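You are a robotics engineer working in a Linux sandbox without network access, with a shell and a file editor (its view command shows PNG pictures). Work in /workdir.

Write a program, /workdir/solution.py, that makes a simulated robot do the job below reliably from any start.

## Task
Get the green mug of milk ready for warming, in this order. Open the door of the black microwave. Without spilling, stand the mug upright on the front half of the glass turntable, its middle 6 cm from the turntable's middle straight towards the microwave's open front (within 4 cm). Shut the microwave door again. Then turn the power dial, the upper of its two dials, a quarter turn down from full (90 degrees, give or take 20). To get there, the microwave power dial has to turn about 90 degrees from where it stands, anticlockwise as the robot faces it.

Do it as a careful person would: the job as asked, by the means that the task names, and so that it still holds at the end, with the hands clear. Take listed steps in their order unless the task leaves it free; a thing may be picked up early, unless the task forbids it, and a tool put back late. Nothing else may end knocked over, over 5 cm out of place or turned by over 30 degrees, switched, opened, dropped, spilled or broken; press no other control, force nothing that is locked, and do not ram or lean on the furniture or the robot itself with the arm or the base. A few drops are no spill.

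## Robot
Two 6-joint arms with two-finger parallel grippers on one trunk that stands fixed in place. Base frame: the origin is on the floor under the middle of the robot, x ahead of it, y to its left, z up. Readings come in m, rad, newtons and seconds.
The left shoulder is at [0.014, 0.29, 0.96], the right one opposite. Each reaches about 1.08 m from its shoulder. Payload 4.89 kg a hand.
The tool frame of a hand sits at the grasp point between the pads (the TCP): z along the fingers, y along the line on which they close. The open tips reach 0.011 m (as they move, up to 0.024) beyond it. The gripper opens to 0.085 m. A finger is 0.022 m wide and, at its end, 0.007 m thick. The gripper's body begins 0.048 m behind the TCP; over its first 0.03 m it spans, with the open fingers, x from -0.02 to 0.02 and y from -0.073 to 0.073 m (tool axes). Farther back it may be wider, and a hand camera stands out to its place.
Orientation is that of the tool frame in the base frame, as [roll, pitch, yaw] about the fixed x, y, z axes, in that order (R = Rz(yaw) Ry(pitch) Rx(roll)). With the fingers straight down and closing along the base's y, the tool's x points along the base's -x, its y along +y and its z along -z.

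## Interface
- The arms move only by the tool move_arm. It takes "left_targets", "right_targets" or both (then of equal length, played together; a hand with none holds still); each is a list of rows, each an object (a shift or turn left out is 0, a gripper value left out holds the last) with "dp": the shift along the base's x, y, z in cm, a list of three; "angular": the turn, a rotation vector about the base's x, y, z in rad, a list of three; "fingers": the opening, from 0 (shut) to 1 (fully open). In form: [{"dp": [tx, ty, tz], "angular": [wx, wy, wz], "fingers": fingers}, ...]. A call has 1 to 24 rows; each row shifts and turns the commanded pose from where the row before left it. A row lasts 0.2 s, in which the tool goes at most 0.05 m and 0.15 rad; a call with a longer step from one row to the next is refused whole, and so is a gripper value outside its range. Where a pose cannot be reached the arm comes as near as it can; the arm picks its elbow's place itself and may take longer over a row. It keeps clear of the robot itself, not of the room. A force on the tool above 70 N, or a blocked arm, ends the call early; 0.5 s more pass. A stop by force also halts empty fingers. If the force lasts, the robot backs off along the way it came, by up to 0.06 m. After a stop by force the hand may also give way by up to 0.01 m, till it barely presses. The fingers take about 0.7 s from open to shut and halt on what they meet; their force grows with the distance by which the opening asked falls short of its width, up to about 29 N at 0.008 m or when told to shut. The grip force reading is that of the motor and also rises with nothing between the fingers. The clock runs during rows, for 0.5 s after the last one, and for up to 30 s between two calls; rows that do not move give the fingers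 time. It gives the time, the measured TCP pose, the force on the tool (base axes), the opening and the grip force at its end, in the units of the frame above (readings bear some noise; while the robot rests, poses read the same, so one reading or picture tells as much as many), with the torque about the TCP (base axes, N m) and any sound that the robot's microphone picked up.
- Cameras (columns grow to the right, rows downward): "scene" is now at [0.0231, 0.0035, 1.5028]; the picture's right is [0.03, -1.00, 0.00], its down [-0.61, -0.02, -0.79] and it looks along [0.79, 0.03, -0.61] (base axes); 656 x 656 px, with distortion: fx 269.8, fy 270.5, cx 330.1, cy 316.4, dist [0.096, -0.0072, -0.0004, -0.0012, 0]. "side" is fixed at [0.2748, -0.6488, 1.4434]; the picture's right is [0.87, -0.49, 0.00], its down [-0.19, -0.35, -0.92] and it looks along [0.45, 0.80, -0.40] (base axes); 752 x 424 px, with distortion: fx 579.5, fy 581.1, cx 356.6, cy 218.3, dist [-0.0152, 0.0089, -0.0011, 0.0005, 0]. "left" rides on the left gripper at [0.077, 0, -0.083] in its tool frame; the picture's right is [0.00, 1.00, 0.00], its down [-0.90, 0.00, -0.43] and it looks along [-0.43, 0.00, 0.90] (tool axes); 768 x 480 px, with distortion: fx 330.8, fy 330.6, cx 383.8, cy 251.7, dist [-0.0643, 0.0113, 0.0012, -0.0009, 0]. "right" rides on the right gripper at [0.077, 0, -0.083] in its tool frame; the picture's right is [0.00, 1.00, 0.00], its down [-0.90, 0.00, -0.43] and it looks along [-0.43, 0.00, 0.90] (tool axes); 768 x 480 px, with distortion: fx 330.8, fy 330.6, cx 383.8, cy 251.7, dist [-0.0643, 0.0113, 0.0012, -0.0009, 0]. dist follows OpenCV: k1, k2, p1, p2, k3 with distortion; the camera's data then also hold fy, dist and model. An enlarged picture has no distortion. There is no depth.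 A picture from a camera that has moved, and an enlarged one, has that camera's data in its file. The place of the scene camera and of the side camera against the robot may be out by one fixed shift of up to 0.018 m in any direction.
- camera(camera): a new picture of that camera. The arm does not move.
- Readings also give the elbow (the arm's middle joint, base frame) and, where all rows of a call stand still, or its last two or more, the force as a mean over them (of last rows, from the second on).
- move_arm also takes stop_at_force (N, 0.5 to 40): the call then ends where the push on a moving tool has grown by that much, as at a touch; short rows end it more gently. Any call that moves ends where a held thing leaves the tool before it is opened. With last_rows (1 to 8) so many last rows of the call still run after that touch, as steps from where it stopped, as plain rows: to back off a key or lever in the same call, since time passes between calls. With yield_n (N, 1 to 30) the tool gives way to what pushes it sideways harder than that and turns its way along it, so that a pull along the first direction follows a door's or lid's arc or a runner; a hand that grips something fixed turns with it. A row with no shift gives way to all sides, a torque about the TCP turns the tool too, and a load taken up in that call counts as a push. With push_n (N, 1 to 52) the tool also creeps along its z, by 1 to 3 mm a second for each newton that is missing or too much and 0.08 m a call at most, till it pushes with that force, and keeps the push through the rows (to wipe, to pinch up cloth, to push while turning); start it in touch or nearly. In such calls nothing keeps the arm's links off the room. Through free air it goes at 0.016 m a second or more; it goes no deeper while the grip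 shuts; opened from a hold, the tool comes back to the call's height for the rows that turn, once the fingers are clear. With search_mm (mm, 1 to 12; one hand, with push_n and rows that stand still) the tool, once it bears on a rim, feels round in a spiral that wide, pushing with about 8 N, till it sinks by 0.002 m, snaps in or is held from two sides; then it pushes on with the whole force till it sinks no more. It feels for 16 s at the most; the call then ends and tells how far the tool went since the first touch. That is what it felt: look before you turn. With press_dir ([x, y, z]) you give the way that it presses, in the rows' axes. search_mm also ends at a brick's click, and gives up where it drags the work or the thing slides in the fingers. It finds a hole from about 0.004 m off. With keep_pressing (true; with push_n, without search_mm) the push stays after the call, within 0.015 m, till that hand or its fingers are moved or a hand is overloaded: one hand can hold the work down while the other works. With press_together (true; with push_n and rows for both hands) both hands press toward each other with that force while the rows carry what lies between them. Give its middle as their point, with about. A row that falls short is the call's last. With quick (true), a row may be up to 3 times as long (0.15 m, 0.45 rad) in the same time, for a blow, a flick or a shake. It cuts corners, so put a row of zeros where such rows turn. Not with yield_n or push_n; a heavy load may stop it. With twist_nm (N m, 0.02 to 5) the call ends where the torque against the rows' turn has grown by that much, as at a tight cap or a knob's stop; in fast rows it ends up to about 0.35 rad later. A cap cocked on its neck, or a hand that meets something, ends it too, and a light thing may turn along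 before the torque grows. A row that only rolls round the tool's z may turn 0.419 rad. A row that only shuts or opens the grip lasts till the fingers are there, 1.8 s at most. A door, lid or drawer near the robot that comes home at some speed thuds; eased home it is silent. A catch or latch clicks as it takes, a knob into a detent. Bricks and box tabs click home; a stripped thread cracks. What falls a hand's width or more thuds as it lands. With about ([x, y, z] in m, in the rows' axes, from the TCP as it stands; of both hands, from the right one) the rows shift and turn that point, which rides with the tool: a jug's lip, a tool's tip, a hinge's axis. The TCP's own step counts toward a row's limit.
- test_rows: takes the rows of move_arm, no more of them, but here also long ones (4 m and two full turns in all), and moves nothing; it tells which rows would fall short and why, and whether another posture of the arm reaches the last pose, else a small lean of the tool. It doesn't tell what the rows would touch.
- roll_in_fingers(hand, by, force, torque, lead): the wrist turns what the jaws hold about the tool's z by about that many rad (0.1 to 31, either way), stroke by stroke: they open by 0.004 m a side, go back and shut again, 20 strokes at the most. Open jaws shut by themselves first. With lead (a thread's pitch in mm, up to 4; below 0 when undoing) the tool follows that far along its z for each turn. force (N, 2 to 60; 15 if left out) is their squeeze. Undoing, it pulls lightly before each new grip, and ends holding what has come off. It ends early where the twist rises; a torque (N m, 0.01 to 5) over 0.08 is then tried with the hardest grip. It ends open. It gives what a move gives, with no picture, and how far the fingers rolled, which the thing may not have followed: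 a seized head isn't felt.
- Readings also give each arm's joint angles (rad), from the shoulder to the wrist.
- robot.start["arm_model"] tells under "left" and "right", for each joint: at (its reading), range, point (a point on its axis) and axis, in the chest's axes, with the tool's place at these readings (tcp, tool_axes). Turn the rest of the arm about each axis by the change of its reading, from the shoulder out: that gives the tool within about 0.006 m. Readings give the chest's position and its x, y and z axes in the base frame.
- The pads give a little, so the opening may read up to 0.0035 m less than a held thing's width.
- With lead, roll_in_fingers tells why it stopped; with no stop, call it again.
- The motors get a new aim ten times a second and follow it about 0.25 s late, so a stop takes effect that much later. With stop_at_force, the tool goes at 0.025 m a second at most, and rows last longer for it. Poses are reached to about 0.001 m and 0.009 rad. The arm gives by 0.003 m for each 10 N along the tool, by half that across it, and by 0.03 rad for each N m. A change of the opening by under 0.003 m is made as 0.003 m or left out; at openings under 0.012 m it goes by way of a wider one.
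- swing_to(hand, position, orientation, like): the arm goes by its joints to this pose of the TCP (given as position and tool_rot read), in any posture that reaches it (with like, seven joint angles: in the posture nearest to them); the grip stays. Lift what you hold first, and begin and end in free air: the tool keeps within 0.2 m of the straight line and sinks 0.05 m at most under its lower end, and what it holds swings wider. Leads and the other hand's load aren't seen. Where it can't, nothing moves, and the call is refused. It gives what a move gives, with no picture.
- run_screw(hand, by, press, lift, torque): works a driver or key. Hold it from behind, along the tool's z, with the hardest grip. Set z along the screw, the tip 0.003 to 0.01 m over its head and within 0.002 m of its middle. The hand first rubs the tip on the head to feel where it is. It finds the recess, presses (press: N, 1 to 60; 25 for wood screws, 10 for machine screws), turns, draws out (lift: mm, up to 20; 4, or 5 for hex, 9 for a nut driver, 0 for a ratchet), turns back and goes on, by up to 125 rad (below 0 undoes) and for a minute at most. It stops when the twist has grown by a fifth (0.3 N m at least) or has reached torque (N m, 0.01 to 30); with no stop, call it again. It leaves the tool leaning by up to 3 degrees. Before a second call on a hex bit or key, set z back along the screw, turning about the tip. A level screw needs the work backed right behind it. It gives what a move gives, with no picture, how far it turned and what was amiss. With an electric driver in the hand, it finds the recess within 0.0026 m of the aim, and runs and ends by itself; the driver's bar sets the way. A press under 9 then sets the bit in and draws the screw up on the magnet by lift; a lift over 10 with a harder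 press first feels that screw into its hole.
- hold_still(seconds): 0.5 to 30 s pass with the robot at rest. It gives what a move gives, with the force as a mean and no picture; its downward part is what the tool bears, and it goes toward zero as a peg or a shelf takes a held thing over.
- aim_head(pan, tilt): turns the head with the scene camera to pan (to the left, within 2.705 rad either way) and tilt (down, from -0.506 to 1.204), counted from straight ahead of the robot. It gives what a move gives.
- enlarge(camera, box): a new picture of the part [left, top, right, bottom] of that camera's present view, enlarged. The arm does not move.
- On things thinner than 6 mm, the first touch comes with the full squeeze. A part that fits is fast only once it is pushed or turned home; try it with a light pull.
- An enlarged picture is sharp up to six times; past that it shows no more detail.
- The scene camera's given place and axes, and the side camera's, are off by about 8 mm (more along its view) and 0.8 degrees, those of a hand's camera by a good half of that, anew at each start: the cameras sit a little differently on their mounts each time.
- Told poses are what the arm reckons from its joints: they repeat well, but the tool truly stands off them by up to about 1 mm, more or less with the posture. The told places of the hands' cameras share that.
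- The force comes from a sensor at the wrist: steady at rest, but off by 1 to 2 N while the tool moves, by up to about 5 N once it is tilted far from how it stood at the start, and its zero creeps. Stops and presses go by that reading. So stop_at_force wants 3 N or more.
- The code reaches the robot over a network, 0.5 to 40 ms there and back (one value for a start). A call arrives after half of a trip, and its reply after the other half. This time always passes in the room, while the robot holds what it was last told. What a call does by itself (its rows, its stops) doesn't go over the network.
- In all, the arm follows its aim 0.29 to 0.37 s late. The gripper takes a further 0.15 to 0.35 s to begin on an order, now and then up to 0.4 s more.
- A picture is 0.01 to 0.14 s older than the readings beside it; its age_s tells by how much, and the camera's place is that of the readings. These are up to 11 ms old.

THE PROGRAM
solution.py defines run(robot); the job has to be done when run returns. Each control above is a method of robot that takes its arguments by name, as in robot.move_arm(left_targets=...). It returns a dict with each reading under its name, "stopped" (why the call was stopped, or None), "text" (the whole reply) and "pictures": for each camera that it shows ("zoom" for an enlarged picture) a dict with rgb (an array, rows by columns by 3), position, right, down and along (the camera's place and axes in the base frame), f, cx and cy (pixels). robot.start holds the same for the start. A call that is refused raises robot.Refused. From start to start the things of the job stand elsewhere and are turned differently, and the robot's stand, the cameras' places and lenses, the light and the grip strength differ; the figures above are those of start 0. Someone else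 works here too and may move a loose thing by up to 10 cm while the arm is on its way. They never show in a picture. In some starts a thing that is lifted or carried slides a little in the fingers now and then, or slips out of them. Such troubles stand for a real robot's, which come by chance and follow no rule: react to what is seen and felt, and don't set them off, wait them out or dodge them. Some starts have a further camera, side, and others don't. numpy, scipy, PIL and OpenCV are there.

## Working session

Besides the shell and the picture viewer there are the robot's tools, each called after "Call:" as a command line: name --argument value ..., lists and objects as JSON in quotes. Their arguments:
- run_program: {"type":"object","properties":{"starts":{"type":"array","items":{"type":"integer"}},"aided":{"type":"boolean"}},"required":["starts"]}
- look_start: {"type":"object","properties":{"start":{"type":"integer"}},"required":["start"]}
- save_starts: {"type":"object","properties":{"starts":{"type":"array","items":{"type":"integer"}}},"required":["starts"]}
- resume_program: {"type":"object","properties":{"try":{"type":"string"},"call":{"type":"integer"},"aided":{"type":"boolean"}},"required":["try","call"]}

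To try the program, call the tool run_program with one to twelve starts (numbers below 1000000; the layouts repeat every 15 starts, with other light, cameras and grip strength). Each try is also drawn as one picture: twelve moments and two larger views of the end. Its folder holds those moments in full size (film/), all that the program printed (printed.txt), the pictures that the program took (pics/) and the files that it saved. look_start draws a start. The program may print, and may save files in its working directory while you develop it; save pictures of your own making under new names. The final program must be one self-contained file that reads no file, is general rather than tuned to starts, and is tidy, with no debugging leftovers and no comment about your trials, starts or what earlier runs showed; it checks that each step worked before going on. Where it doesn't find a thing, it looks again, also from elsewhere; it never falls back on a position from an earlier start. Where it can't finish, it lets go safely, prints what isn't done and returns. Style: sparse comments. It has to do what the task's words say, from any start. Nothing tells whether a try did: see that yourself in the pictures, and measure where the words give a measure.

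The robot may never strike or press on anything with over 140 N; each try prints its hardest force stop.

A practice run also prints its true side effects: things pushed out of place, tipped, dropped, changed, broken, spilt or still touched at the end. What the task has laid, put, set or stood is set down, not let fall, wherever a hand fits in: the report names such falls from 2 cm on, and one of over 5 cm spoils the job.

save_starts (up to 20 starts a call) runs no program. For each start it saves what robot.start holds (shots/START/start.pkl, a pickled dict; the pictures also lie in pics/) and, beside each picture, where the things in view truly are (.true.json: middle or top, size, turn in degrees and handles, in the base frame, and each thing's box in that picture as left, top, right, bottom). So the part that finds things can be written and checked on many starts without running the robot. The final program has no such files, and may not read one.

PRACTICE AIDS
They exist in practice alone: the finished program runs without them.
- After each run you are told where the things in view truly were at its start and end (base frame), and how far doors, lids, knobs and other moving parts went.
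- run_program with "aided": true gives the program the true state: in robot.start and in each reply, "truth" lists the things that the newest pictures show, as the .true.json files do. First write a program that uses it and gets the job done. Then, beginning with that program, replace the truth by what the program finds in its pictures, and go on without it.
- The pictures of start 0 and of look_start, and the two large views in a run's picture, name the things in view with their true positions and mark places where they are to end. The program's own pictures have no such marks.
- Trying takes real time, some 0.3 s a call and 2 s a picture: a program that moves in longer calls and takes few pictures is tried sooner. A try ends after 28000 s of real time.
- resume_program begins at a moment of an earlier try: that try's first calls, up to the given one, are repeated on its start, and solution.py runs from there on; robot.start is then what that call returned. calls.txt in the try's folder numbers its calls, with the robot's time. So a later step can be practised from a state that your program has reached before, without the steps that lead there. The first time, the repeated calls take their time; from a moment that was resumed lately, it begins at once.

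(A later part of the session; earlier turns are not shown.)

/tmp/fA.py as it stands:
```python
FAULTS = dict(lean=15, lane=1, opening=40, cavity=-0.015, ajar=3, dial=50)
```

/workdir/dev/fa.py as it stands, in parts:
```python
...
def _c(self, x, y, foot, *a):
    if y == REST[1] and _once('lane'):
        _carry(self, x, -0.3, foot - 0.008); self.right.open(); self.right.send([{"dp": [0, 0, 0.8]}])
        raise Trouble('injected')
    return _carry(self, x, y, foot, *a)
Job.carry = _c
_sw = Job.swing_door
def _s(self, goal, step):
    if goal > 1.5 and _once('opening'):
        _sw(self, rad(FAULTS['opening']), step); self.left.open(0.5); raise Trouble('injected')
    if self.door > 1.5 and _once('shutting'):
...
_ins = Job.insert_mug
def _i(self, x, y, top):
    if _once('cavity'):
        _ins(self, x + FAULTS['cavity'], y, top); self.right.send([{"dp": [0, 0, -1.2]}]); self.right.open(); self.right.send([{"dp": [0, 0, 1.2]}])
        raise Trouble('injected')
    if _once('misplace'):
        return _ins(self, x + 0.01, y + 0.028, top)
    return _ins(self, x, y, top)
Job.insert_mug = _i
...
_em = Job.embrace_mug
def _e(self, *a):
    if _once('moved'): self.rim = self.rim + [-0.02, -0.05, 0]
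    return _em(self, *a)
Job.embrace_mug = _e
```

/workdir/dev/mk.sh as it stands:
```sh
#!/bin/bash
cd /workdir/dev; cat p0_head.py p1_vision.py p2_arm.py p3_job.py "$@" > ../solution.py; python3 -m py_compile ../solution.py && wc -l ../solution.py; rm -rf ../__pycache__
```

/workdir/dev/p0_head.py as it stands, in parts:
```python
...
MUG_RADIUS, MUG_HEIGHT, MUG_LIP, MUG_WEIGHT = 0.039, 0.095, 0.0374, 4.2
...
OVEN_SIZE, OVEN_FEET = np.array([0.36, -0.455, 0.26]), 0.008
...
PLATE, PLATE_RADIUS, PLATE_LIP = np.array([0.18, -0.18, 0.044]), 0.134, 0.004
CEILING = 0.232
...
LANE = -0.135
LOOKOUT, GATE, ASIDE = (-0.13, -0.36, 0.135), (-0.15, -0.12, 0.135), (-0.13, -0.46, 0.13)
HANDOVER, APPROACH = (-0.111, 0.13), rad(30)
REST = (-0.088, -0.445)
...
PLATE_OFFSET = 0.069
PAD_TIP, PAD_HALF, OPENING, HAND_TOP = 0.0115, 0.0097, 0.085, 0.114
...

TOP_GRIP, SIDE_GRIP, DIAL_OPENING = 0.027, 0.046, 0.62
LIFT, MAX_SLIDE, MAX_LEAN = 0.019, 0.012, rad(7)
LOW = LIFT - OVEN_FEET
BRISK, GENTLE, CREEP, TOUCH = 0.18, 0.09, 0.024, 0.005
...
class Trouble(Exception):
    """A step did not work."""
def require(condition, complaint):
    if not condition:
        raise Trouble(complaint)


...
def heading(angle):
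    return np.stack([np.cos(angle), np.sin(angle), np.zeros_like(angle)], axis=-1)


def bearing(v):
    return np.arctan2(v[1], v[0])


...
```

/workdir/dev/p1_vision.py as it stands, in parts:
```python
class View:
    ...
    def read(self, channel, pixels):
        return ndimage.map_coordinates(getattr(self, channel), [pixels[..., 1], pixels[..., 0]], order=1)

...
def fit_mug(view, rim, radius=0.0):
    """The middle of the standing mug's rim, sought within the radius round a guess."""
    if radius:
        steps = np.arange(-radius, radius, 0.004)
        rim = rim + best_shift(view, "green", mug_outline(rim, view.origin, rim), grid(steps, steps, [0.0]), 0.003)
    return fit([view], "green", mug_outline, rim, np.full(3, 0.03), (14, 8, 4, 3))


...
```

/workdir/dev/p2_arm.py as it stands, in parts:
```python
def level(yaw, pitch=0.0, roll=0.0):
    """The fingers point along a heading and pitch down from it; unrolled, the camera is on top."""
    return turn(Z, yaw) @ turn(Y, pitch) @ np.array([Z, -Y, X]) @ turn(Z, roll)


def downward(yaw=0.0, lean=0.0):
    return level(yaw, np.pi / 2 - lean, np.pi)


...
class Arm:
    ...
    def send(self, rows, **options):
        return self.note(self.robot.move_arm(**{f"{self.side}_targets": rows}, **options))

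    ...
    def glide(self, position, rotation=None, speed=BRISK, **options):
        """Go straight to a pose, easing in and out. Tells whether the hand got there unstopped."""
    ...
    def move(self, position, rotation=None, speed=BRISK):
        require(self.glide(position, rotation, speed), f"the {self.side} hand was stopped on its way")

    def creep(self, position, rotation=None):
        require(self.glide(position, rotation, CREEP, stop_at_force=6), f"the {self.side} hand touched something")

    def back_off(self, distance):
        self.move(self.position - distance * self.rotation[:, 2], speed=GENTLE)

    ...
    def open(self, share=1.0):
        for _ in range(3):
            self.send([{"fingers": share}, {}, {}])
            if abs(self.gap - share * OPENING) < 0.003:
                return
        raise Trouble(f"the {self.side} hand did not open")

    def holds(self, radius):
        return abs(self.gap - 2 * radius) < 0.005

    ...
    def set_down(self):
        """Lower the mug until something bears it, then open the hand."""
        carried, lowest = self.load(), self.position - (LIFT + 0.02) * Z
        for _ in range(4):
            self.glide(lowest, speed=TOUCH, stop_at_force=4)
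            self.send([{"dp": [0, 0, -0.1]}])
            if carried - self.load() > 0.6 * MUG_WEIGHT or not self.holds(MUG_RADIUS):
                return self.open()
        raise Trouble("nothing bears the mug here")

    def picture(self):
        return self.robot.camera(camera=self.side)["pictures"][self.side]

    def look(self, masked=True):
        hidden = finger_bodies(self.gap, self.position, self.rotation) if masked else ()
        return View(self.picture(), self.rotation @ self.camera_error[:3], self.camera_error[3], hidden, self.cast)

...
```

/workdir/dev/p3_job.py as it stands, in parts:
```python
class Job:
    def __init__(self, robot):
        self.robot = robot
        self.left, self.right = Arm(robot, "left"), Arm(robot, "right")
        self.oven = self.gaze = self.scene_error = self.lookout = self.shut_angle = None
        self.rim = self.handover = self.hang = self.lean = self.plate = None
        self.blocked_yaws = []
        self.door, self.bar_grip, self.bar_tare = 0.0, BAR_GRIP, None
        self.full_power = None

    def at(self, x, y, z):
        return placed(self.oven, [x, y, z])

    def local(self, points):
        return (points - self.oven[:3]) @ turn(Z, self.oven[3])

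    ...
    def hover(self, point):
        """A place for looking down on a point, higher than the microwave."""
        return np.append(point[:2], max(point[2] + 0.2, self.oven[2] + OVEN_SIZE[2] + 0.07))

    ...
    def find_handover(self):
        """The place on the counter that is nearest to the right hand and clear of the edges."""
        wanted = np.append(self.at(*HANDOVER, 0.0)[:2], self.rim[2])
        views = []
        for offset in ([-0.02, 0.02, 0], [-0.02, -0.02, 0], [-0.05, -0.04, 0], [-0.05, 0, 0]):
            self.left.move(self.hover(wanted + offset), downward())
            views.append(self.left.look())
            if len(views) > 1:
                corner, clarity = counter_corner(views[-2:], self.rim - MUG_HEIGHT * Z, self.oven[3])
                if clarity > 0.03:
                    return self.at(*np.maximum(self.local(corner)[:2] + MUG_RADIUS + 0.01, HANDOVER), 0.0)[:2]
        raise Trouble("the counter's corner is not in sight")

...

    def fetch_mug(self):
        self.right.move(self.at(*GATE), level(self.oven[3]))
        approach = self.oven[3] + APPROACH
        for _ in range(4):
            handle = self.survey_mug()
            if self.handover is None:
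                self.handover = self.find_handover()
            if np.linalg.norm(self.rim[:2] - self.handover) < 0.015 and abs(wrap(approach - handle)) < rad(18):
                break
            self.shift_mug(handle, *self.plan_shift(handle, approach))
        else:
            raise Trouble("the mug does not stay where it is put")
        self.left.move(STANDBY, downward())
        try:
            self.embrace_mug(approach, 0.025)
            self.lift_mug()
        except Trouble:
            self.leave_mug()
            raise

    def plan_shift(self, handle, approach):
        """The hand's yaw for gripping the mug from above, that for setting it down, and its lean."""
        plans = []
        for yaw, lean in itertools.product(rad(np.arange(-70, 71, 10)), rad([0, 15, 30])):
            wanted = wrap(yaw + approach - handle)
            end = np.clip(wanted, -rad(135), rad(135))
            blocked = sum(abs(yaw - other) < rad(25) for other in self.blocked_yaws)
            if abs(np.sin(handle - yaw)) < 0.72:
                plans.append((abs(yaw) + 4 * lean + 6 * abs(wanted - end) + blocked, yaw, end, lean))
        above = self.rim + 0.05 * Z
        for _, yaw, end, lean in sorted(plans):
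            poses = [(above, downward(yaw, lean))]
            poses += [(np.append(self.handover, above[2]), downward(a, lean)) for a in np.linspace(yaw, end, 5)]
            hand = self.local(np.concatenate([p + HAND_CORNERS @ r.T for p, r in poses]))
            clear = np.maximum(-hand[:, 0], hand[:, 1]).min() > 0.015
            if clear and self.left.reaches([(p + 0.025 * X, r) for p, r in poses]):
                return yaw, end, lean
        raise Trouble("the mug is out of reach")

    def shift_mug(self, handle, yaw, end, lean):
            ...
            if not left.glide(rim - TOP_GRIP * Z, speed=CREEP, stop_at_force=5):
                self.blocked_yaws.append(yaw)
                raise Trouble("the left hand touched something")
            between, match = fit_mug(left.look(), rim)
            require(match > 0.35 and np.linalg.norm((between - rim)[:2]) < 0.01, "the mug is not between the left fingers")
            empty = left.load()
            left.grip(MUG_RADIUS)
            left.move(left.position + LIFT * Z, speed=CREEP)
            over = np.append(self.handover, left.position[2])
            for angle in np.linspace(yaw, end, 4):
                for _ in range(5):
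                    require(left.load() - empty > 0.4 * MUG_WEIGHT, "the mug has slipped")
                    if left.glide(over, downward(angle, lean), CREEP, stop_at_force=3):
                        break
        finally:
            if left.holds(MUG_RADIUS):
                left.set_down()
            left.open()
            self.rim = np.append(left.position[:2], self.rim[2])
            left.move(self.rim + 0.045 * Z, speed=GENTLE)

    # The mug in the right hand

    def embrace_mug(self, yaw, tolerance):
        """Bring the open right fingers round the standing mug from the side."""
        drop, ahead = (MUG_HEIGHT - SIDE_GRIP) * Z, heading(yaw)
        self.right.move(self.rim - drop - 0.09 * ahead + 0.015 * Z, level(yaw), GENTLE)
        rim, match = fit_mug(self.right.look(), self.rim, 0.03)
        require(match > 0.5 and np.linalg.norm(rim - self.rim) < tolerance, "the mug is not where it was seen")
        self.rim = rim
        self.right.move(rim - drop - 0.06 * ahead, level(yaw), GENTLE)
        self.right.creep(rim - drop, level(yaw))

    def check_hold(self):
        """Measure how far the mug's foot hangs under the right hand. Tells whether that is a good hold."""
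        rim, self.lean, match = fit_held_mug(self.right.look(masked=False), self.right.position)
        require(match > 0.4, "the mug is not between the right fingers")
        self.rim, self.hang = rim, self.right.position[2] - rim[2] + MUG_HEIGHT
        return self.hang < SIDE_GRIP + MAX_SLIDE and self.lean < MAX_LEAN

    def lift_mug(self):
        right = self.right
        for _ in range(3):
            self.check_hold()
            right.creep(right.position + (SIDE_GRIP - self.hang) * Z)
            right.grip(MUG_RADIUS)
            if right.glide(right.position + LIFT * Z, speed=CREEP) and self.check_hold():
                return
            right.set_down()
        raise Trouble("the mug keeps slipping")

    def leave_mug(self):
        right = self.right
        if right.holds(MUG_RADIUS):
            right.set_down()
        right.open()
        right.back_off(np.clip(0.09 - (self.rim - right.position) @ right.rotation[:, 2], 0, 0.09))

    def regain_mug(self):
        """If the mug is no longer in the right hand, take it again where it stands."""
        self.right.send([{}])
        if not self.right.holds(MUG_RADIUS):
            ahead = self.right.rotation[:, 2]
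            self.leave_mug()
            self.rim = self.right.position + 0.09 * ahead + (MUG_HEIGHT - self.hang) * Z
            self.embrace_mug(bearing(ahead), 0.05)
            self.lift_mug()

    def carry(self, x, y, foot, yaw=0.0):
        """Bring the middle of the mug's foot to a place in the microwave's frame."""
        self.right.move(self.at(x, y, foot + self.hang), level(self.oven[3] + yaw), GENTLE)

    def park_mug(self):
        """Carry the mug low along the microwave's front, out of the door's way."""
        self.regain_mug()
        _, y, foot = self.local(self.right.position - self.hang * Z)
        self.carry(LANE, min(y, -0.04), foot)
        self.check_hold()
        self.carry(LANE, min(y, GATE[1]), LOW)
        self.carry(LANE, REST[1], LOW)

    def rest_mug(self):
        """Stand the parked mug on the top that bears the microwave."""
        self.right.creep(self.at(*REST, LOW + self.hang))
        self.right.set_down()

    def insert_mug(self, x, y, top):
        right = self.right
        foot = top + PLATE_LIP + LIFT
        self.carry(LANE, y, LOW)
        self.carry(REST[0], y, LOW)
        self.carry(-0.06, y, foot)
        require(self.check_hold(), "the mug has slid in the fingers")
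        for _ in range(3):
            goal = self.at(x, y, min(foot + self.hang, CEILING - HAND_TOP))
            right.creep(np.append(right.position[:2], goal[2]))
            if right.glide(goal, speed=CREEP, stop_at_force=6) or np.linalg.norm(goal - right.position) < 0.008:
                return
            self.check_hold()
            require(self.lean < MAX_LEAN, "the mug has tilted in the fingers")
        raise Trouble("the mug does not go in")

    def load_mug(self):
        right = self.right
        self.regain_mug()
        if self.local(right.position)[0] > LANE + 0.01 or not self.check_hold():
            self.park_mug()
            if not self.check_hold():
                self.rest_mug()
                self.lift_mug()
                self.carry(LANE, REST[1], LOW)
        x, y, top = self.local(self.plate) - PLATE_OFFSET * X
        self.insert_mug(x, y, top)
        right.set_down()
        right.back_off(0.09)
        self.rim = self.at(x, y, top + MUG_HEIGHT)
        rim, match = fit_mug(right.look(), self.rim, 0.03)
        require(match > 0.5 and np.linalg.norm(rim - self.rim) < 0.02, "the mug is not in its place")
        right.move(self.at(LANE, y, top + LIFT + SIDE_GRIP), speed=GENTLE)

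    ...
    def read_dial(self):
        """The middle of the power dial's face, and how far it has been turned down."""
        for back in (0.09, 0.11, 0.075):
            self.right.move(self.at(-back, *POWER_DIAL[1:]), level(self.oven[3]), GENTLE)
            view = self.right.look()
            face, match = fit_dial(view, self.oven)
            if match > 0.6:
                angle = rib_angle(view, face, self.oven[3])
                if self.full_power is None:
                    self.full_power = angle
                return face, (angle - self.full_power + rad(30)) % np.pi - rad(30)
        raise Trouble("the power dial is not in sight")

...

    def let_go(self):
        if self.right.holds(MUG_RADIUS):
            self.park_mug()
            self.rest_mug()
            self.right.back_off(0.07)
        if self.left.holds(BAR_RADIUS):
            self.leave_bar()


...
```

```bash
cd /workdir/dev; cat > /tmp/sub.py <<'EOF'
def sub(fn, a, b):
    fn='/workdir/dev/'+fn
    s=open(fn).read(); assert s.count(a)==1,(fn,a,s.count(a)); open(fn,'w').write(s.replace(a,b))
EOF
python3 - <<'EOF'
exec(open('/tmp/sub.py').read())
sub('p3_job.py','''        self.blocked_yaws = []
''','''        self.blocked_yaws, self.carrying = [], False
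''')
sub('p3_job.py','''        wanted = np.append(self.at(*HANDOVER, 0.0)[:2], self.rim[2])
        views = []
''','''        height = self.local(self.rim)[2]
        views = []
''')
sub('p3_job.py','self.hover(wanted + offset)','self.hover(self.at(*HANDOVER, height) + offset)')
sub('p3_job.py','HANDOVER), 0.0)[:2]','HANDOVER), height)')
sub('p3_job.py','"""The place on the counter that is nearest to the right hand and clear of the edges."""','"""The rim\'s place when the mug stands nearest to the right hand but clear of the counter\'s edges."""')
sub('p3_job.py','np.linalg.norm(self.rim[:2] - self.handover) < 0.015','np.linalg.norm((self.rim - self.handover)[:2]) < 0.015')
sub('p3_job.py','''        above = self.rim + 0.05 * Z
''','')
sub('p3_job.py','''            poses = [(above, downward(yaw, lean))]
            poses += [(np.append(self.handover, above[2]), downward(a, lean)) for a in np.linspace(yaw, end, 5)]
''','''            poses = [(self.rim + 0.05 * Z, downward(yaw, lean))]
            poses += [(self.handover + 0.05 * Z, downward(angle, lean)) for angle in np.linspace(yaw, end, 5)]
''')
sub('p3_job.py','np.append(self.handover, left.position[2])','np.append(self.handover[:2], left.position[2])')
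sub('p3_job.py','self.embrace_mug(approach, 0.025)','self.embrace_mug(approach, distance=0.09, tolerance=0.025)')
sub('p3_job.py','''    def embrace_mug(self, yaw, tolerance):
        """Bring the open right fingers round the standing mug from the side."""
        drop, ahead = (MUG_HEIGHT - SIDE_GRIP) * Z, heading(yaw)
        self.right.move(self.rim - drop - 0.09 * ahead + 0.015 * Z, level(yaw), GENTLE)
        rim, match = fit_mug(self.right.look(), self.rim, 0.03)
''','''    def embrace_mug(self, yaw, distance, tolerance):
        """Look at the standing mug from the side, then bring the open right fingers round it."""
        drop, ahead = (MUG_HEIGHT - SIDE_GRIP) * Z, heading(yaw)
        self.right.move(self.rim - drop - distance * ahead + 0.015 * Z, level(yaw), GENTLE)
        rim, match = fit_mug(self.right.look(), self.rim, tolerance)
''')
sub('p3_job.py','rim - drop - 0.06 * ahead','rim - drop - STANDOFF * ahead')
sub('p3_job.py','''        right = self.right
        for _ in range(3):
            self.check_hold()
''','''        right, self.carrying = self.right, True
        for _ in range(3):
            self.check_hold()
''')
sub('p3_job.py','''        right.open()
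        right.back_off(np.clip(0.09 - (self.rim - right.position) @ right.rotation[:, 2], 0, 0.09))
''','''        right.open()
        if self.carrying:
            x, y, _ = self.local(right.position)
            standing = self.at(x, y, (PLATE[2] if x > 0 else -OVEN_FEET) + MUG_HEIGHT)
            self.rim = standing if y < 0 else np.append(standing[:2], self.handover[2])
            self.carrying = False
        right.back_off(np.clip(STANDOFF - (self.rim - right.position) @ right.rotation[:, 2], 0, STANDOFF))
''')
sub('p3_job.py','''            ahead = self.right.rotation[:, 2]
            self.leave_mug()
            self.rim = self.right.position + 0.09 * ahead + (MUG_HEIGHT - self.hang) * Z
            self.embrace_mug(bearing(ahead), 0.05)
''','''            self.leave_mug()
            self.embrace_mug(bearing(self.right.rotation[:, 2]), distance=STANDOFF, tolerance=0.05)
''')
sub('p3_job.py','''    def carry(self, x, y, foot, yaw=0.0):''','''    def carry(self, x, y, foot):''')
sub('p3_job.py','level(self.oven[3] + yaw), GENTLE)','level(self.oven[3]), GENTLE)')
sub('p3_job.py','''        self.carry(LANE, y, LOW)
        self.carry(REST[0], y, LOW)
''','''        self.carry(LANE, y, LOW)
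        require(self.check_hold(), "the mug has slid in the fingers")
        self.carry(REST[0], y, LOW)
''')
sub('p3_job.py','''        right.set_down()
        right.back_off(0.09)
        self.rim = self.at(x, y, top + MUG_HEIGHT)
        rim, match = fit_mug(right.look(), self.rim, 0.03)
        require(match > 0.5 and np.linalg.norm(rim - self.rim) < 0.02, "the mug is not in its place")
''','''        self.leave_mug()
        right.back_off(0.03)
        rim, match = fit_mug(right.look(), self.rim, 0.03)
        require(match > 0.5 and np.linalg.norm(rim - self.at(x, y, top + MUG_HEIGHT)) < 0.02,
                "the mug is not in its place")
''')
sub('p3_job.py','''            self.rest_mug()
            self.right.back_off(0.07)
''','''            self.rest_mug()
            self.leave_mug()
''')
sub('p0_head.py','TOP_GRIP, SIDE_GRIP, DIAL_OPENING = 0.027, 0.046, 0.62','TOP_GRIP, SIDE_GRIP, STANDOFF, DIAL_OPENING = 0.027, 0.046, 0.06, 0.62')
sub('p2_arm.py','''        for _ in range(3):
            self.send([{"fingers": share}, {}, {}])
''','''        for _ in range(3):
            self.send([{"fingers": share}, {}, {}])
''')
EOF
bash mk.sh dbg.py fa.py /tmp/fA.py
```

```text
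1059 ../solution.py
```

Call:
run_program --starts '[3,6,8]' --aided true

```text
start 3: the program crashed; ended at 92 s after 57 calls; force stops 0; side effects: none; picture: runs/011_start3/film.png
truly, at the start (base frame, m): microwave door middle [0.688, -0.194, 0.991], turned to 0.0 degrees (shut 0.0, open 100.0); mug middle [0.617, 0.269, 0.957], turned 174.0 degrees; microwave power dial middle [0.66, -0.423, 1.044], turned to 180.0 degrees (shut 0.0, open 180.0); microwave timer dial middle [0.66, -0.423, 0.947], turned to 0.0 degrees (shut 0.0, open 300.0)
truly, at the end (base frame, m): microwave door middle [0.688, -0.194, 0.991], turned to 0.0 degrees (shut 0.0, open 100.0); mug middle [0.579, 0.118, 0.957], turned 32.0 degrees; microwave plate top [0.854, -0.202, 0.902], turned -90.0 degrees; microwave power dial middle [0.66, -0.423, 1.044], turned to 180.0 degrees (shut 0.0, open 180.0); microwave timer dial middle [0.66, -0.423, 0.947], turned to 0.0 degrees (shut 0.0, open 300.0); microwave turntable middle [0.854, -0.202, 0.898], turned to 0.0 degrees (shut 0.0, open 90.0); colander middle [0.688, 0.518, 0.972], turned 100.0 degrees
truly, parts that move: microwave door turns from 0 (shut) to 100 (open) degrees: 0 at the start, 0 to 0 on the way, 0 at the end; microwave power dial turns from 0 (shut) to 180 (open) degrees: 180 at the start, 180 to 180 on the way, 180 at the end; microwave timer dial turns from 0 (shut) to 300 (open) degrees: 0 at the start, 0 to 0 on the way, 0 at the end; microwave turntable turns from 0 (shut) to 90 (open) degrees: 0 at the start, 0 to 0 on the way, 0 at the end; kettle lid turns from 0 (shut) to 82 (open) degrees: -0 at the start, -0 to -0 on the way, -0 at the end; kettle switch turns from 0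 (shut) to 14 (open) degrees: 0 at the start, 0 to 0 on the way, 0 at the end
Traceback (most recent call last):
  File "solution.py", line 998, in run
    _run(_Proxy(robot))
    ~~~~^^^^^^^^^^^^^^^
  File "solution.py", line 940, in run
    step()
    ~~~~^^
  File "solution.py", line 991, in g
    _log(name, *a); return f(self, *a, **k)
                           ~^^^^^^^^^^^^^^^
  File "solution.py", line 640, in fetch_mug
    self.embrace_mug(approach, distance=0.09, tolerance=0.025)
    ~~~~~~~~~~~~~~~~^^^^^^^^^^^^^^^^^^^^^^^^^^^^^^^^^^^^^^^^^^
TypeError: _e() got an unexpected keyword argument 'distance'

start 6: the program crashed; ended at 77 s after 56 calls; force stops 0; side effects: none; picture: runs/011_start6/film.png
truly, at the start (base frame, m): microwave door middle [0.888, 0.006, 0.991], turned to 0.0 degrees (shut 0.0, open 100.0); mug middle [0.846, 0.379, 0.957], turned 18.0 degrees; microwave power dial middle [0.86, -0.223, 1.044], turned to 180.0 degrees (shut 0.0, open 180.0); microwave timer dial middle [0.86, -0.223, 0.947], turned to 0.0 degrees (shut 0.0, open 300.0)
truly, at the end (base frame, m): microwave door middle [0.888, 0.006, 0.991], turned to 0.0 degrees (shut 0.0, open 100.0); mug middle [0.778, 0.318, 0.957], turned 32.0 degrees; microwave power dial middle [0.86, -0.223, 1.044], turned to 180.0 degrees (shut 0.0, open 180.0); microwave timer dial middle [0.86, -0.223, 0.947], turned to 0.0 degrees (shut 0.0, open 300.0); microwave turntable middle [1.054, -0.002, 0.898], turned to 0.0 degrees (shut 0.0, open 90.0)
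truly, parts that move: microwave door turns from 0 (shut) to 100 (open) degrees: 0 at the start, 0 to 0 on the way, 0 at the end; microwave power dial turns from 0 (shut) to 180 (open) degrees: 180 at the start, 180 to 180 on the way, 180 at the end; microwave timer dial turns from 0 (shut) to 300 (open) degrees: 0 at the start, 0 to 0 on the way, 0 at the end; microwave turntable turns from 0 (shut) to 90 (open) degrees: 0 at the start, 0 to 0 on the way, 0 at the end; kettle lid turns from 0 (shut) to 82 (open) degrees: -0 at the start, -0 to -0 on the way, -0 at the end; kettle switch turns from 0 (shut) to 14 (open) degrees: 0 at the start, 0 to 0 on the way, 0 at the end
Traceback (most recent call last):
  File "solution.py", line 998, in run
    _run(_Proxy(robot))
    ~~~~^^^^^^^^^^^^^^^
  File "solution.py", line 940, in run
    step()
    ~~~~^^
  File "solution.py", line 991, in g
    _log(name, *a); return f(self, *a, **k)
                           ~^^^^^^^^^^^^^^^
  File "solution.py", line 640, in fetch_mug
    self.embrace_mug(approach, distance=0.09, tolerance=0.025)
    ~~~~~~~~~~~~~~~~^^^^^^^^^^^^^^^^^^^^^^^^^^^^^^^^^^^^^^^^^^
TypeError: _e() got an unexpected keyword argument 'distance'

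start 8: the program crashed; ended at 86 s after 57 calls; force stops 0; side effects: none; picture: runs/011_start8/film.png
truly, at the start (base frame, m): microwave door middle [0.838, -0.044, 0.991], turned to 0.0 degrees (shut 0.0, open 100.0); mug middle [0.808, 0.359, 0.957], turned 4.0 degrees; microwave plate top [1.004, -0.052, 0.902], turned -90.0 degrees; microwave power dial middle [0.81, -0.273, 1.044], turned to 180.0 degrees (shut 0.0, open 180.0); microwave timer dial middle [0.81, -0.273, 0.947], turned to 0.0 degrees (shut 0.0, open 300.0)
truly, at the end (base frame, m): microwave door middle [0.838, -0.044, 0.991], turned to 0.0 degrees (shut 0.0, open 100.0); mug middle [0.731, 0.27, 0.957], turned 29.0 degrees; microwave power dial middle [0.81, -0.273, 1.044], turned to 180.0 degrees (shut 0.0, open 180.0); microwave timer dial middle [0.81, -0.273, 0.947], turned to 0.0 degrees (shut 0.0, open 300.0); microwave turntable middle [1.004, -0.052, 0.898], turned to 0.0 degrees (shut 0.0, open 90.0)
truly, parts that move: microwave door turns from 0 (shut) to 100 (open) degrees: 0 at the start, 0 to 0 on the way, 0 at the end; microwave power dial turns from 0 (shut) to 180 (open) degrees: 180 at the start, 180 to 180 on the way, 180 at the end; microwave timer dial turns from 0 (shut) to 300 (open) degrees: 0 at the start, 0 to 0 on the way, 0 at the end; microwave turntable turns from 0 (shut) to 90 (open) degrees: 0 at the start, 0 to 0 on the way, 0 at the end; kettle lid turns from 0 (shut) to 82 (open) degrees: -0 at the start, -0 to -0 on the way, -0 at the end; kettle switch turns from 0 (shut) to 14 (open) degrees: 0 at the start, 0 to 0 on the way, 0 at the end
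Traceback (most recent call last):
  File "solution.py", line 998, in run
    _run(_Proxy(robot))
    ~~~~^^^^^^^^^^^^^^^
  File "solution.py", line 940, in run
    step()
    ~~~~^^
  File "solution.py", line 991, in g
    _log(name, *a); return f(self, *a, **k)
                           ~^^^^^^^^^^^^^^^
  File "solution.py", line 640, in fetch_mug
    self.embrace_mug(approach, distance=0.09, tolerance=0.025)
    ~~~~~~~~~~~~~~~~^^^^^^^^^^^^^^^^^^^^^^^^^^^^^^^^^^^^^^^^^^
TypeError: _e() got an unexpected keyword argument 'distance'
```

```bash
cd /workdir/dev; sed -i 's/^def _e(self, \*a):/def _e(self, *a, **k):/; s/return _em(self, \*a)/return _em(self, *a, **k)/' fa.py; bash mk.sh dbg.py fa.py /tmp/fA.py
```

```text
1059 ../solution.py
```

Call:
run_program --starts '[3,6]' --aided true

```text
start 3: the program ran to its end; ended at 143 s after 128 calls; force stops 0; side effects: mug is still touched; picture: runs/012_start3/film.png
truly, at the start (base frame, m): microwave door middle [0.688, -0.194, 0.991], turned to 0.0 degrees (shut 0.0, open 100.0); mug middle [0.617, 0.269, 0.957], turned 174.0 degrees; microwave power dial middle [0.66, -0.423, 1.044], turned to 180.0 degrees (shut 0.0, open 180.0); microwave timer dial middle [0.66, -0.423, 0.947], turned to 0.0 degrees (shut 0.0, open 300.0)
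truly, at the end (base frame, m): microwave door middle [0.688, -0.194, 0.991], turned to 0.0 degrees (shut 0.0, open 100.0); mug middle [0.401, 0.507, 1.211], turned 155.0 degrees; microwave power dial middle [0.66, -0.423, 1.044], turned to 180.0 degrees (shut 0.0, open 180.0); microwave timer dial middle [0.66, -0.423, 0.947], turned to 0.0 degrees (shut 0.0, open 300.0); microwave turntable middle [0.854, -0.202, 0.898], turned to 0.0 degrees (shut 0.0, open 90.0); colander middle [0.688, 0.518, 0.972], turned 100.0 degrees
truly, parts that move: microwave door turns from 0 (shut) to 100 (open) degrees: 0 at the start, 0 to 0 on the way, 0 at the end; microwave power dial turns from 0 (shut) to 180 (open) degrees: 180 at the start, 180 to 180 on the way, 180 at the end; microwave timer dial turns from 0 (shut) to 300 (open) degrees: 0 at the start, 0 to 0 on the way, 0 at the end; microwave turntable turns from 0 (shut) to 90 (open) degrees: 0 at the start, 0 to 0 on the way, 0 at the end; kettle lid turns from 0 (shut) to 82 (open) degrees: -0 at the start, -0 to -0 on the way, -0 at the end; kettle switch turns from 0 (shut) to 14 (open) degrees: 0 at the start, 0 to 0 on the way, 0 at the end
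Could not pick up the mug: nothing bears the mug here.
Could not pick up the mug: the mug is not in sight.
Could not pick up the mug: the mug is not in sight.
Could not pick up the mug: the mug is not in sight.
Could not pick up the mug: the mug is not in sight.
Could not pick up the mug: the mug is not in sight.
Not done: pick up the mug, carry it past the door, open the door, find the turntable, stand the mug on it, shut the door, turn the power dial

start 6: the program ran to its end; ended at 356 s after 227 calls; force stops 0; side effects: none; picture: runs/012_start6/film.png
truly, at the start (base frame, m): microwave door middle [0.888, 0.006, 0.991], turned to 0.0 degrees (shut 0.0, open 100.0); mug middle [0.846, 0.379, 0.957], turned 18.0 degrees; microwave power dial middle [0.86, -0.223, 1.044], turned to 180.0 degrees (shut 0.0, open 180.0); microwave timer dial middle [0.86, -0.223, 0.947], turned to 0.0 degrees (shut 0.0, open 300.0)
truly, at the end (base frame, m): microwave door middle [0.888, 0.006, 0.991], turned to -0.0 degrees (shut 0.0, open 100.0); mug middle [1.005, -0.003, 0.949], turned -4.0 degrees; microwave plate top [1.054, -0.002, 0.902], turned -89.0 degrees; microwave power dial middle [0.86, -0.223, 1.044], turned to 88.6 degrees (shut 0.0, open 180.0); microwave timer dial middle [0.86, -0.223, 0.947], turned to 0.0 degrees (shut 0.0, open 300.0); microwave turntable middle [1.054, -0.002, 0.898], turned to 1.0 degrees (shut 0.0, open 90.0)
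truly, parts that move: microwave door turns from 0 (shut) to 100 (open) degrees: 0 at the start, 0 to 89.6 on the way, -0 at the end; microwave power dial turns from 0 (shut) to 180 (open) degrees: 180 at the start, 88.6 to 180 on the way, 88.6 at the end; microwave timer dial turns from 0 (shut) to 300 (open) degrees: 0 at the start, 0 to 0 on the way, 0 at the end; microwave turntable turns from 0 (shut) to 90 (open) degrees: 0 at the start, 0 to 1 on the way, 1 at the end; kettle lid turns from 0 (shut) to 82 (open) degrees: -0 at the start, -0 to -0 on the way, -0 at the end; kettle switch turns from 0 (shut) to 14 (open) degrees: 0 at the start, 0 to 0 on the way, 0 at the end
Could not carry it past the door: injected.
Could not open the door: injected.
Could not stand the mug on it: injected.
Could not shut the door: the door is ajar.
Could not turn the power dial: the dial has turned by 51 degrees.
The mug is in the microwave, the door is shut and the power is turned down.
```

```bash
cd /workdir; sed -n '/^shift_mug/,/nothing bears/p' runs/012_start3/log.txt | cut -c1-135; python3 dev/summ.py runs/012_start6; sed -n '/^shift_mug/,/^survey/p' runs/011_start3/log.txt | cut -c1-135 | tail -22
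```

```text
shift_mug 3.0019663134302466 0.17453292519943295 -2.309156881015953 0.2617993877991494
overlook [0.6337 0.2664 1.0034]
  #27 test every row is in reach
  #28 move l t 34.2 [0.6134, 0.2661, 1.2039] F [-0.1, 0.1, -0.1] gap 0.0851
  #29 move l t 37.1 [0.6343, 0.2663, 1.0477] F [-0.5, 0.4, -0.6] gap 0.0851
  #30 camera {'camera': 'left'} ('TRUE', array([0.6359, 0.267 ]), [0.91, 1.005], 174.0, 0)
      fit_mug (array([0.6331, 0.2665, 1.0054]), np.float64(0.7450980392156863)) 0.0s
      handle_bearing 3.0019663134302466 0.0s
  #31 move l t 38.6 [0.6332, 0.2662, 1.0253] F [0.0, 0.3, -0.2] gap 0.0851
  #32 move l t 41.7 [0.6335, 0.2659, 0.978] F [-0.3, 0.0, -0.1] gap 0.0851
  #33 camera {'camera': 'left'} ('TRUE', array([0.6359, 0.267 ]), [0.91, 1.005], 174.0, 0)
      fit_mug (array([0.634 , 0.2667, 1.0041]), np.float64(0.9019607843137255)) 0.0s
  #34 move l t 43.0 [0.6335, 0.2659, 0.9781] F [-0.5, 0.3, 0.1] gap 0.0851
  #35 move l t 44.8 [0.6336, 0.2662, 0.9783] F [-0.7, -0.1, 0.3] gap 0.0789
  #36 move l t 46.7 [0.6332, 0.2665, 0.9975] F [-0.2, 0.2, -4.7] gap 0.0789
  #37 move l t 47.9 [0.6332, 0.2665, 0.9974] F [-0.1, 0.5, -4.6] gap 0.0789
  #38 move l t 52.6 [0.5991, 0.187, 0.9972] F [-0.2, 0.4, -4.6] gap 0.0789
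  #39 move l t 55.2 [0.5848, 0.1551, 0.9978] F [-0.2, -1.9, 0.4] gap 0.0807 stopped in row 10 (left hand): the force on the tool change
  #40 move l t 57.0 [0.5852, 0.1555, 0.9978] F [-0.9, -0.3, -0.7] gap 0.0791
  #41 move l t 58.3 [0.5852, 0.1555, 0.9978] F [-1.4, 0.7, 0.3] gap 0.0791
  #42 move l t 59.7 [0.5851, 0.1555, 0.9978] F [-0.2, -0.8, -0.6] gap 0.0791 stopped in row 5 (left hand): the force on the tool change
  #43 move l t 60.6 [0.5851, 0.1555, 0.9978] F [0.9, -0.3, 0.3] gap 0.0791
  #44 move l t 61.8 [0.5851, 0.1555, 0.9978] F [-1.1, -0.3, 2.5] gap 0.0791
  #45 move l t 63.1 [0.5851, 0.1555, 0.9978] F [-0.4, -0.3, 0.5] gap 0.0791 stopped in row 4 (left hand): the force on the tool changed
  #46 move l t 63.9 [0.585, 0.1555, 0.9978] F [0.6, 1.1, 1.9] gap 0.0791
  #47 move l t 65.1 [0.585, 0.1555, 0.9978] F [0.2, 1.5, 2.5] gap 0.0791
  #48 move l t 66.4 [0.5849, 0.1555, 0.9978] F [-0.6, -0.1, 0.7] gap 0.0791 stopped in row 4 (left hand): the force on the tool changed
  #49 move l t 67.2 [0.5849, 0.1555, 0.9978] F [-2.3, 0.5, 3.3] gap 0.0791
  #50 move l t 68.4 [0.5848, 0.1555, 0.9978] F [-0.9, -0.3, 2.4] gap 0.0791
  #51 move l t 69.6 [0.5848, 0.1555, 0.9978] F [-1.3, 0.5, 1.2] gap 0.0791 stopped in row 3 (left hand): the force on the tool changed 
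  #52 move l t 70.5 [0.5848, 0.1555, 0.9978] F [0.6, 0.9, 1.3] gap 0.0791
  #53 move l t 71.7 [0.5848, 0.1555, 0.9978] F [-0.6, -0.3, 2.5] gap 0.0791
!!! Could not pick up the mug: nothing bears the mug here.
012_start6 camera:100,100 oven:96,74 door:100,82,52,100,87,97 mug:91,73,68,88,73,88,97,78,80 counte:52 held_m:100,100,100,100,100,100,100,90,90,78,72,98,100,94,96 plate:100 dial:93,80,84,84
   hang 46/1 46/1 46/1 46/1 46/1 46/1 46/0 46/1 46/2 45/0 47/0 48/1 47/1 48/1 48/1 | F fetch5 park_4 open_4 load_4 shut_8 turn_9
    #27 FAULT lean
    #70 FAULT lane
    #73 Could not carry it past the door: injected.
    #97 FAULT opening
    #104 Could not open the door: injected.
    #121 FAULT cavity
    #132 Could not stand the mug on it: injected.
    #182 Could not shut the door: the door is ajar.
    #210 FAULT dial
    #215 Could not turn the power dial: the dial has turned by 51 degrees.
      fit_mug (array([0.6339, 0.2673, 1.0046]), np.float64(0.8653846153846154)) 0.0s
  #34 move l t 43.1 [0.6332, 0.2664, 0.9794] F [-0.2, 0.2, 0.0] gap 0.0851
  #35 move l t 45.2 [0.6332, 0.2666, 0.9795] F [-1.9, 0.4, 1.1] gap 0.0789
  #36 move l t 47.0 [0.6334, 0.2669, 0.9984] F [-0.2, 0.2, -5.0] gap 0.0789
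  #37 move l t 48.3 [0.6334, 0.2669, 0.9984] F [-0.2, 0.4, -4.8] gap 0.0789
  #38 move l t 52.9 [0.5986, 0.1872, 0.9985] F [-0.4, 0.2, -4.4] gap 0.0789
  #39 move l t 57.5 [0.5642, 0.108, 0.9985] F [-0.1, -0.1, -4.3] gap 0.0789
  #40 move l t 58.8 [0.5642, 0.1081, 0.9985] F [0.2, 0.0, -4.5] gap 0.0789
  #41 move l t 61.2 [0.5659, 0.1085, 0.9982] F [-0.6, 0.2, -4.2] gap 0.0789
  #42 move l t 62.5 [0.566, 0.1085, 0.9983] F [-0.2, 0.0, -4.5] gap 0.0789
  #43 move l t 64.9 [0.5661, 0.1092, 0.9989] F [-0.5, -0.4, -3.6] gap 0.0789
  #44 move l t 66.2 [0.5661, 0.1092, 0.9989] F [-0.4, -0.3, -3.6] gap 0.0789
  #45 move l t 68.6 [0.5651, 0.1086, 0.9982] F [0.0, 0.4, -3.7] gap 0.0789
  #46 move l t 69.8 [0.565, 0.1086, 0.9984] F [0.0, 0.1, -4.1] gap 0.0789
  #47 move l t 74.9 [0.5652, 0.1096, 0.9797] F [-0.8, 1.0, -0.4] gap 0.0789
  #48 move l t 76.3 [0.5652, 0.1097, 0.9796] F [0.3, 0.4, -2.5] gap 0.0789 stopped in row 4 (left hand): the force on the tool changed 
  #49 move l t 77.1 [0.5651, 0.1097, 0.9796] F [-0.5, 0.8, -0.4] gap 0.0789
  #50 move l t 78.4 [0.5651, 0.1097, 0.9796] F [-0.4, 0.8, -0.4] gap 0.0789
  #51 move l t 80.0 [0.5648, 0.1093, 0.9787] F [0.0, 0.2, -0.5] gap 0.0851
  #52 move l t 81.2 [0.5649, 0.1094, 0.9788] F [0.0, 0.3, -0.6] gap 0.0851
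  #53 move l t 83.1 [0.5649, 0.1086, 1.0476] F [-0.2, 0.3, -0.3] gap 0.0851
survey_mug
```

```bash
cd /workdir/dev; python3 - <<'EOF'
exec(open('/tmp/sub.py').read())
sub('p2_arm.py','''        for _ in range(4):
            self.glide(lowest, speed=TOUCH, stop_at_force=4)
            self.send([{"dp": [0, 0, -0.1]}])
''','''        for press in (0.1, 0.15, 0.2, 0.25, 0.3):
            self.glide(lowest, speed=TOUCH, stop_at_force=4)
            self.send([{"dp": [0, 0, -press]}])
''')
sub('p3_job.py','''        finally:
            if left.holds(MUG_RADIUS):
                left.set_down()
            left.open()
            self.rim = np.append(left.position[:2], self.rim[2])
            left.move(self.rim + 0.045 * Z, speed=GENTLE)
''','''        finally:
            self.rise_from_mug()

    def rise_from_mug(self):
        self.left.release()
        self.rim = np.append(self.left.position[:2], self.rim[2])
        self.left.move(self.rim + 0.045 * Z, speed=GENTLE)
''')
sub('p3_job.py','''        right = self.right
        if right.holds(MUG_RADIUS):
            right.set_down()
        right.open()
''','''        right = self.right
        right.release()
''')
sub('p2_arm.py','''    def picture(self):''','''    def release(self):
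        if self.holds(MUG_RADIUS):
            self.set_down()
        else:
            self.open()

    def picture(self):''')
sub('p3_job.py','''    def fetch_mug(self):
''','''    def fetch_mug(self):
        if self.left.holds(MUG_RADIUS):
            self.rise_from_mug()
        if self.right.holds(MUG_RADIUS):
            self.leave_mug()
''')
sub('p3_job.py','''    def let_go(self):
''','''    def let_go(self):
        if self.left.holds(MUG_RADIUS):
            self.rise_from_mug()
''')
sub('p3_job.py','''        self.carry(LANE, min(y, -0.04), foot)
        self.check_hold()
        self.carry(LANE, min(y, GATE[1]), LOW)
''','''        self.carry(LANE, min(y, -0.04), foot)
        self.check_hold()
        self.carry(LANE, min(y, GATE[1]), LOW)
''')
sub('p3_job.py','''        for _ in range(3):
            goal = self.at(x, y, min(foot + self.hang, CEILING - HAND_TOP))
            right.creep(np.append(right.position[:2], goal[2]))
''','''        goal = self.at(x, y, min(foot + self.hang, CEILING - HAND_TOP))
        right.move(goal - 0.035 * heading(self.oven[3]), speed=GENTLE)
        for _ in range(3):
''')
EOF
sed -n '/def park_mug/,/# The door/p' p3_job.py
```

```text
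    def park_mug(self):
        """Carry the mug low along the microwave's front, out of the door's way."""
        self.regain_mug()
        _, y, foot = self.local(self.right.position - self.hang * Z)
        self.carry(LANE, min(y, -0.04), foot)
        self.check_hold()
        self.carry(LANE, min(y, GATE[1]), LOW)
        self.carry(LANE, REST[1], LOW)

    def rest_mug(self):
        """Stand the parked mug on the top that bears the microwave."""
        self.right.creep(self.at(*REST, LOW + self.hang))
        self.right.set_down()

    def insert_mug(self, x, y, top):
        right = self.right
        foot = top + PLATE_LIP + LIFT
        self.carry(LANE, y, LOW)
        require(self.check_hold(), "the mug has slid in the fingers")
        self.carry(REST[0], y, LOW)
        self.carry(-0.06, y, foot)
        require(self.check_hold(), "the mug has slid in the fingers")
        goal = self.at(x, y, min(foot + self.hang, CEILING - HAND_TOP))
        right.move(goal - 0.035 * heading(self.oven[3]), speed=GENTLE)
        for _ in range(3):
            if right.glide(goal, speed=CREEP, stop_at_force=6) or np.linalg.norm(goal - right.position) < 0.008:
                return
            self.check_hold()
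            require(self.lean < MAX_LEAN, "the mug has tilted in the fingers")
        raise Trouble("the mug does not go in")

    def load_mug(self):
        right = self.right
        self.regain_mug()
        if self.local(right.position)[0] > LANE + 0.01 or not self.check_hold():
            self.park_mug()
            if not self.check_hold():
                self.rest_mug()
                self.lift_mug()
                self.carry(LANE, REST[1], LOW)
        x, y, top = self.local(self.plate) - PLATE_OFFSET * X
        self.insert_mug(x, y, top)
        self.leave_mug()
        right.back_off(0.03)
        rim, match = fit_mug(right.look(), self.rim, 0.03)
        require(match > 0.5 and np.linalg.norm(rim - self.at(x, y, top + MUG_HEIGHT)) < 0.02,
                "the mug is not in its place")
        right.move(self.at(LANE, y, top + LIFT + SIDE_GRIP), speed=GENTLE)

    # The door
```

```bash
cd /workdir/dev; python3 - <<'EOF'
exec(open('/tmp/sub.py').read())
s=open('p3_job.py').read()
a=s.index('    def insert_mug'); b=s.index('    # The door')
s=s[:a]+'''    def renew_hold(self):
        """Have the mug in the lane and well in hand; take it anew if it has slid."""
        if self.local(self.right.position)[0] > LANE + 0.01 or not self.check_hold():
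            self.park_mug()
            if not self.check_hold():
                self.rest_mug()
                self.lift_mug()
                self.carry(LANE, REST[1], LOW)

    def insert_mug(self, x, y, foot):
        self.carry(LANE, y, LOW)
        require(self.check_hold(), "the mug has slid in the fingers")
        self.carry(REST[0], y, LOW)
        self.carry(-0.06, y, foot)
        require(self.check_hold(), "the mug has slid in the fingers")
        self.carry(x, y, min(foot, CEILING - HAND_TOP - self.hang))

    def load_mug(self):
        right = self.right
        x, y, top = self.local(self.plate) - PLATE_OFFSET * X
        goal = self.at(x, y, top + MUG_HEIGHT)
        self.regain_mug()
        if self.local(right.position)[0] < x - 0.04:
            self.renew_hold()
            self.insert_mug(x - 0.03, y, top + PLATE_LIP + LIFT)
        right.glide(np.append(goal[:2], right.position[2]), speed=CREEP, stop_at_force=4)
        self.leave_mug()
        right.back_off(0.03)
        rim, match = fit_mug(right.look(), self.rim, 0.03)
        require(match > 0.5 and np.linalg.norm(rim - goal) < 0.02, "the mug is not in its place")
        right.move(self.at(LANE, y, top + LIFT + SIDE_GRIP), speed=GENTLE)

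'''+s[b:]
open('p3_job.py','w').write(s)
sub('fa.py','''        return _ins(self, x + 0.01, y + 0.028, top)
''','''        _ins(self, x, y + 0.02, top); self.leave_mug(); raise Trouble('injected')
''')
EOF
echo "FAULTS = dict(lean=30, moved=1, slide=2, misplace=1, shutting=50, dial=125)" > /tmp/fB.py; bash mk.sh dbg.py fa.py /tmp/fB.py
```

```text
1067 ../solution.py
```

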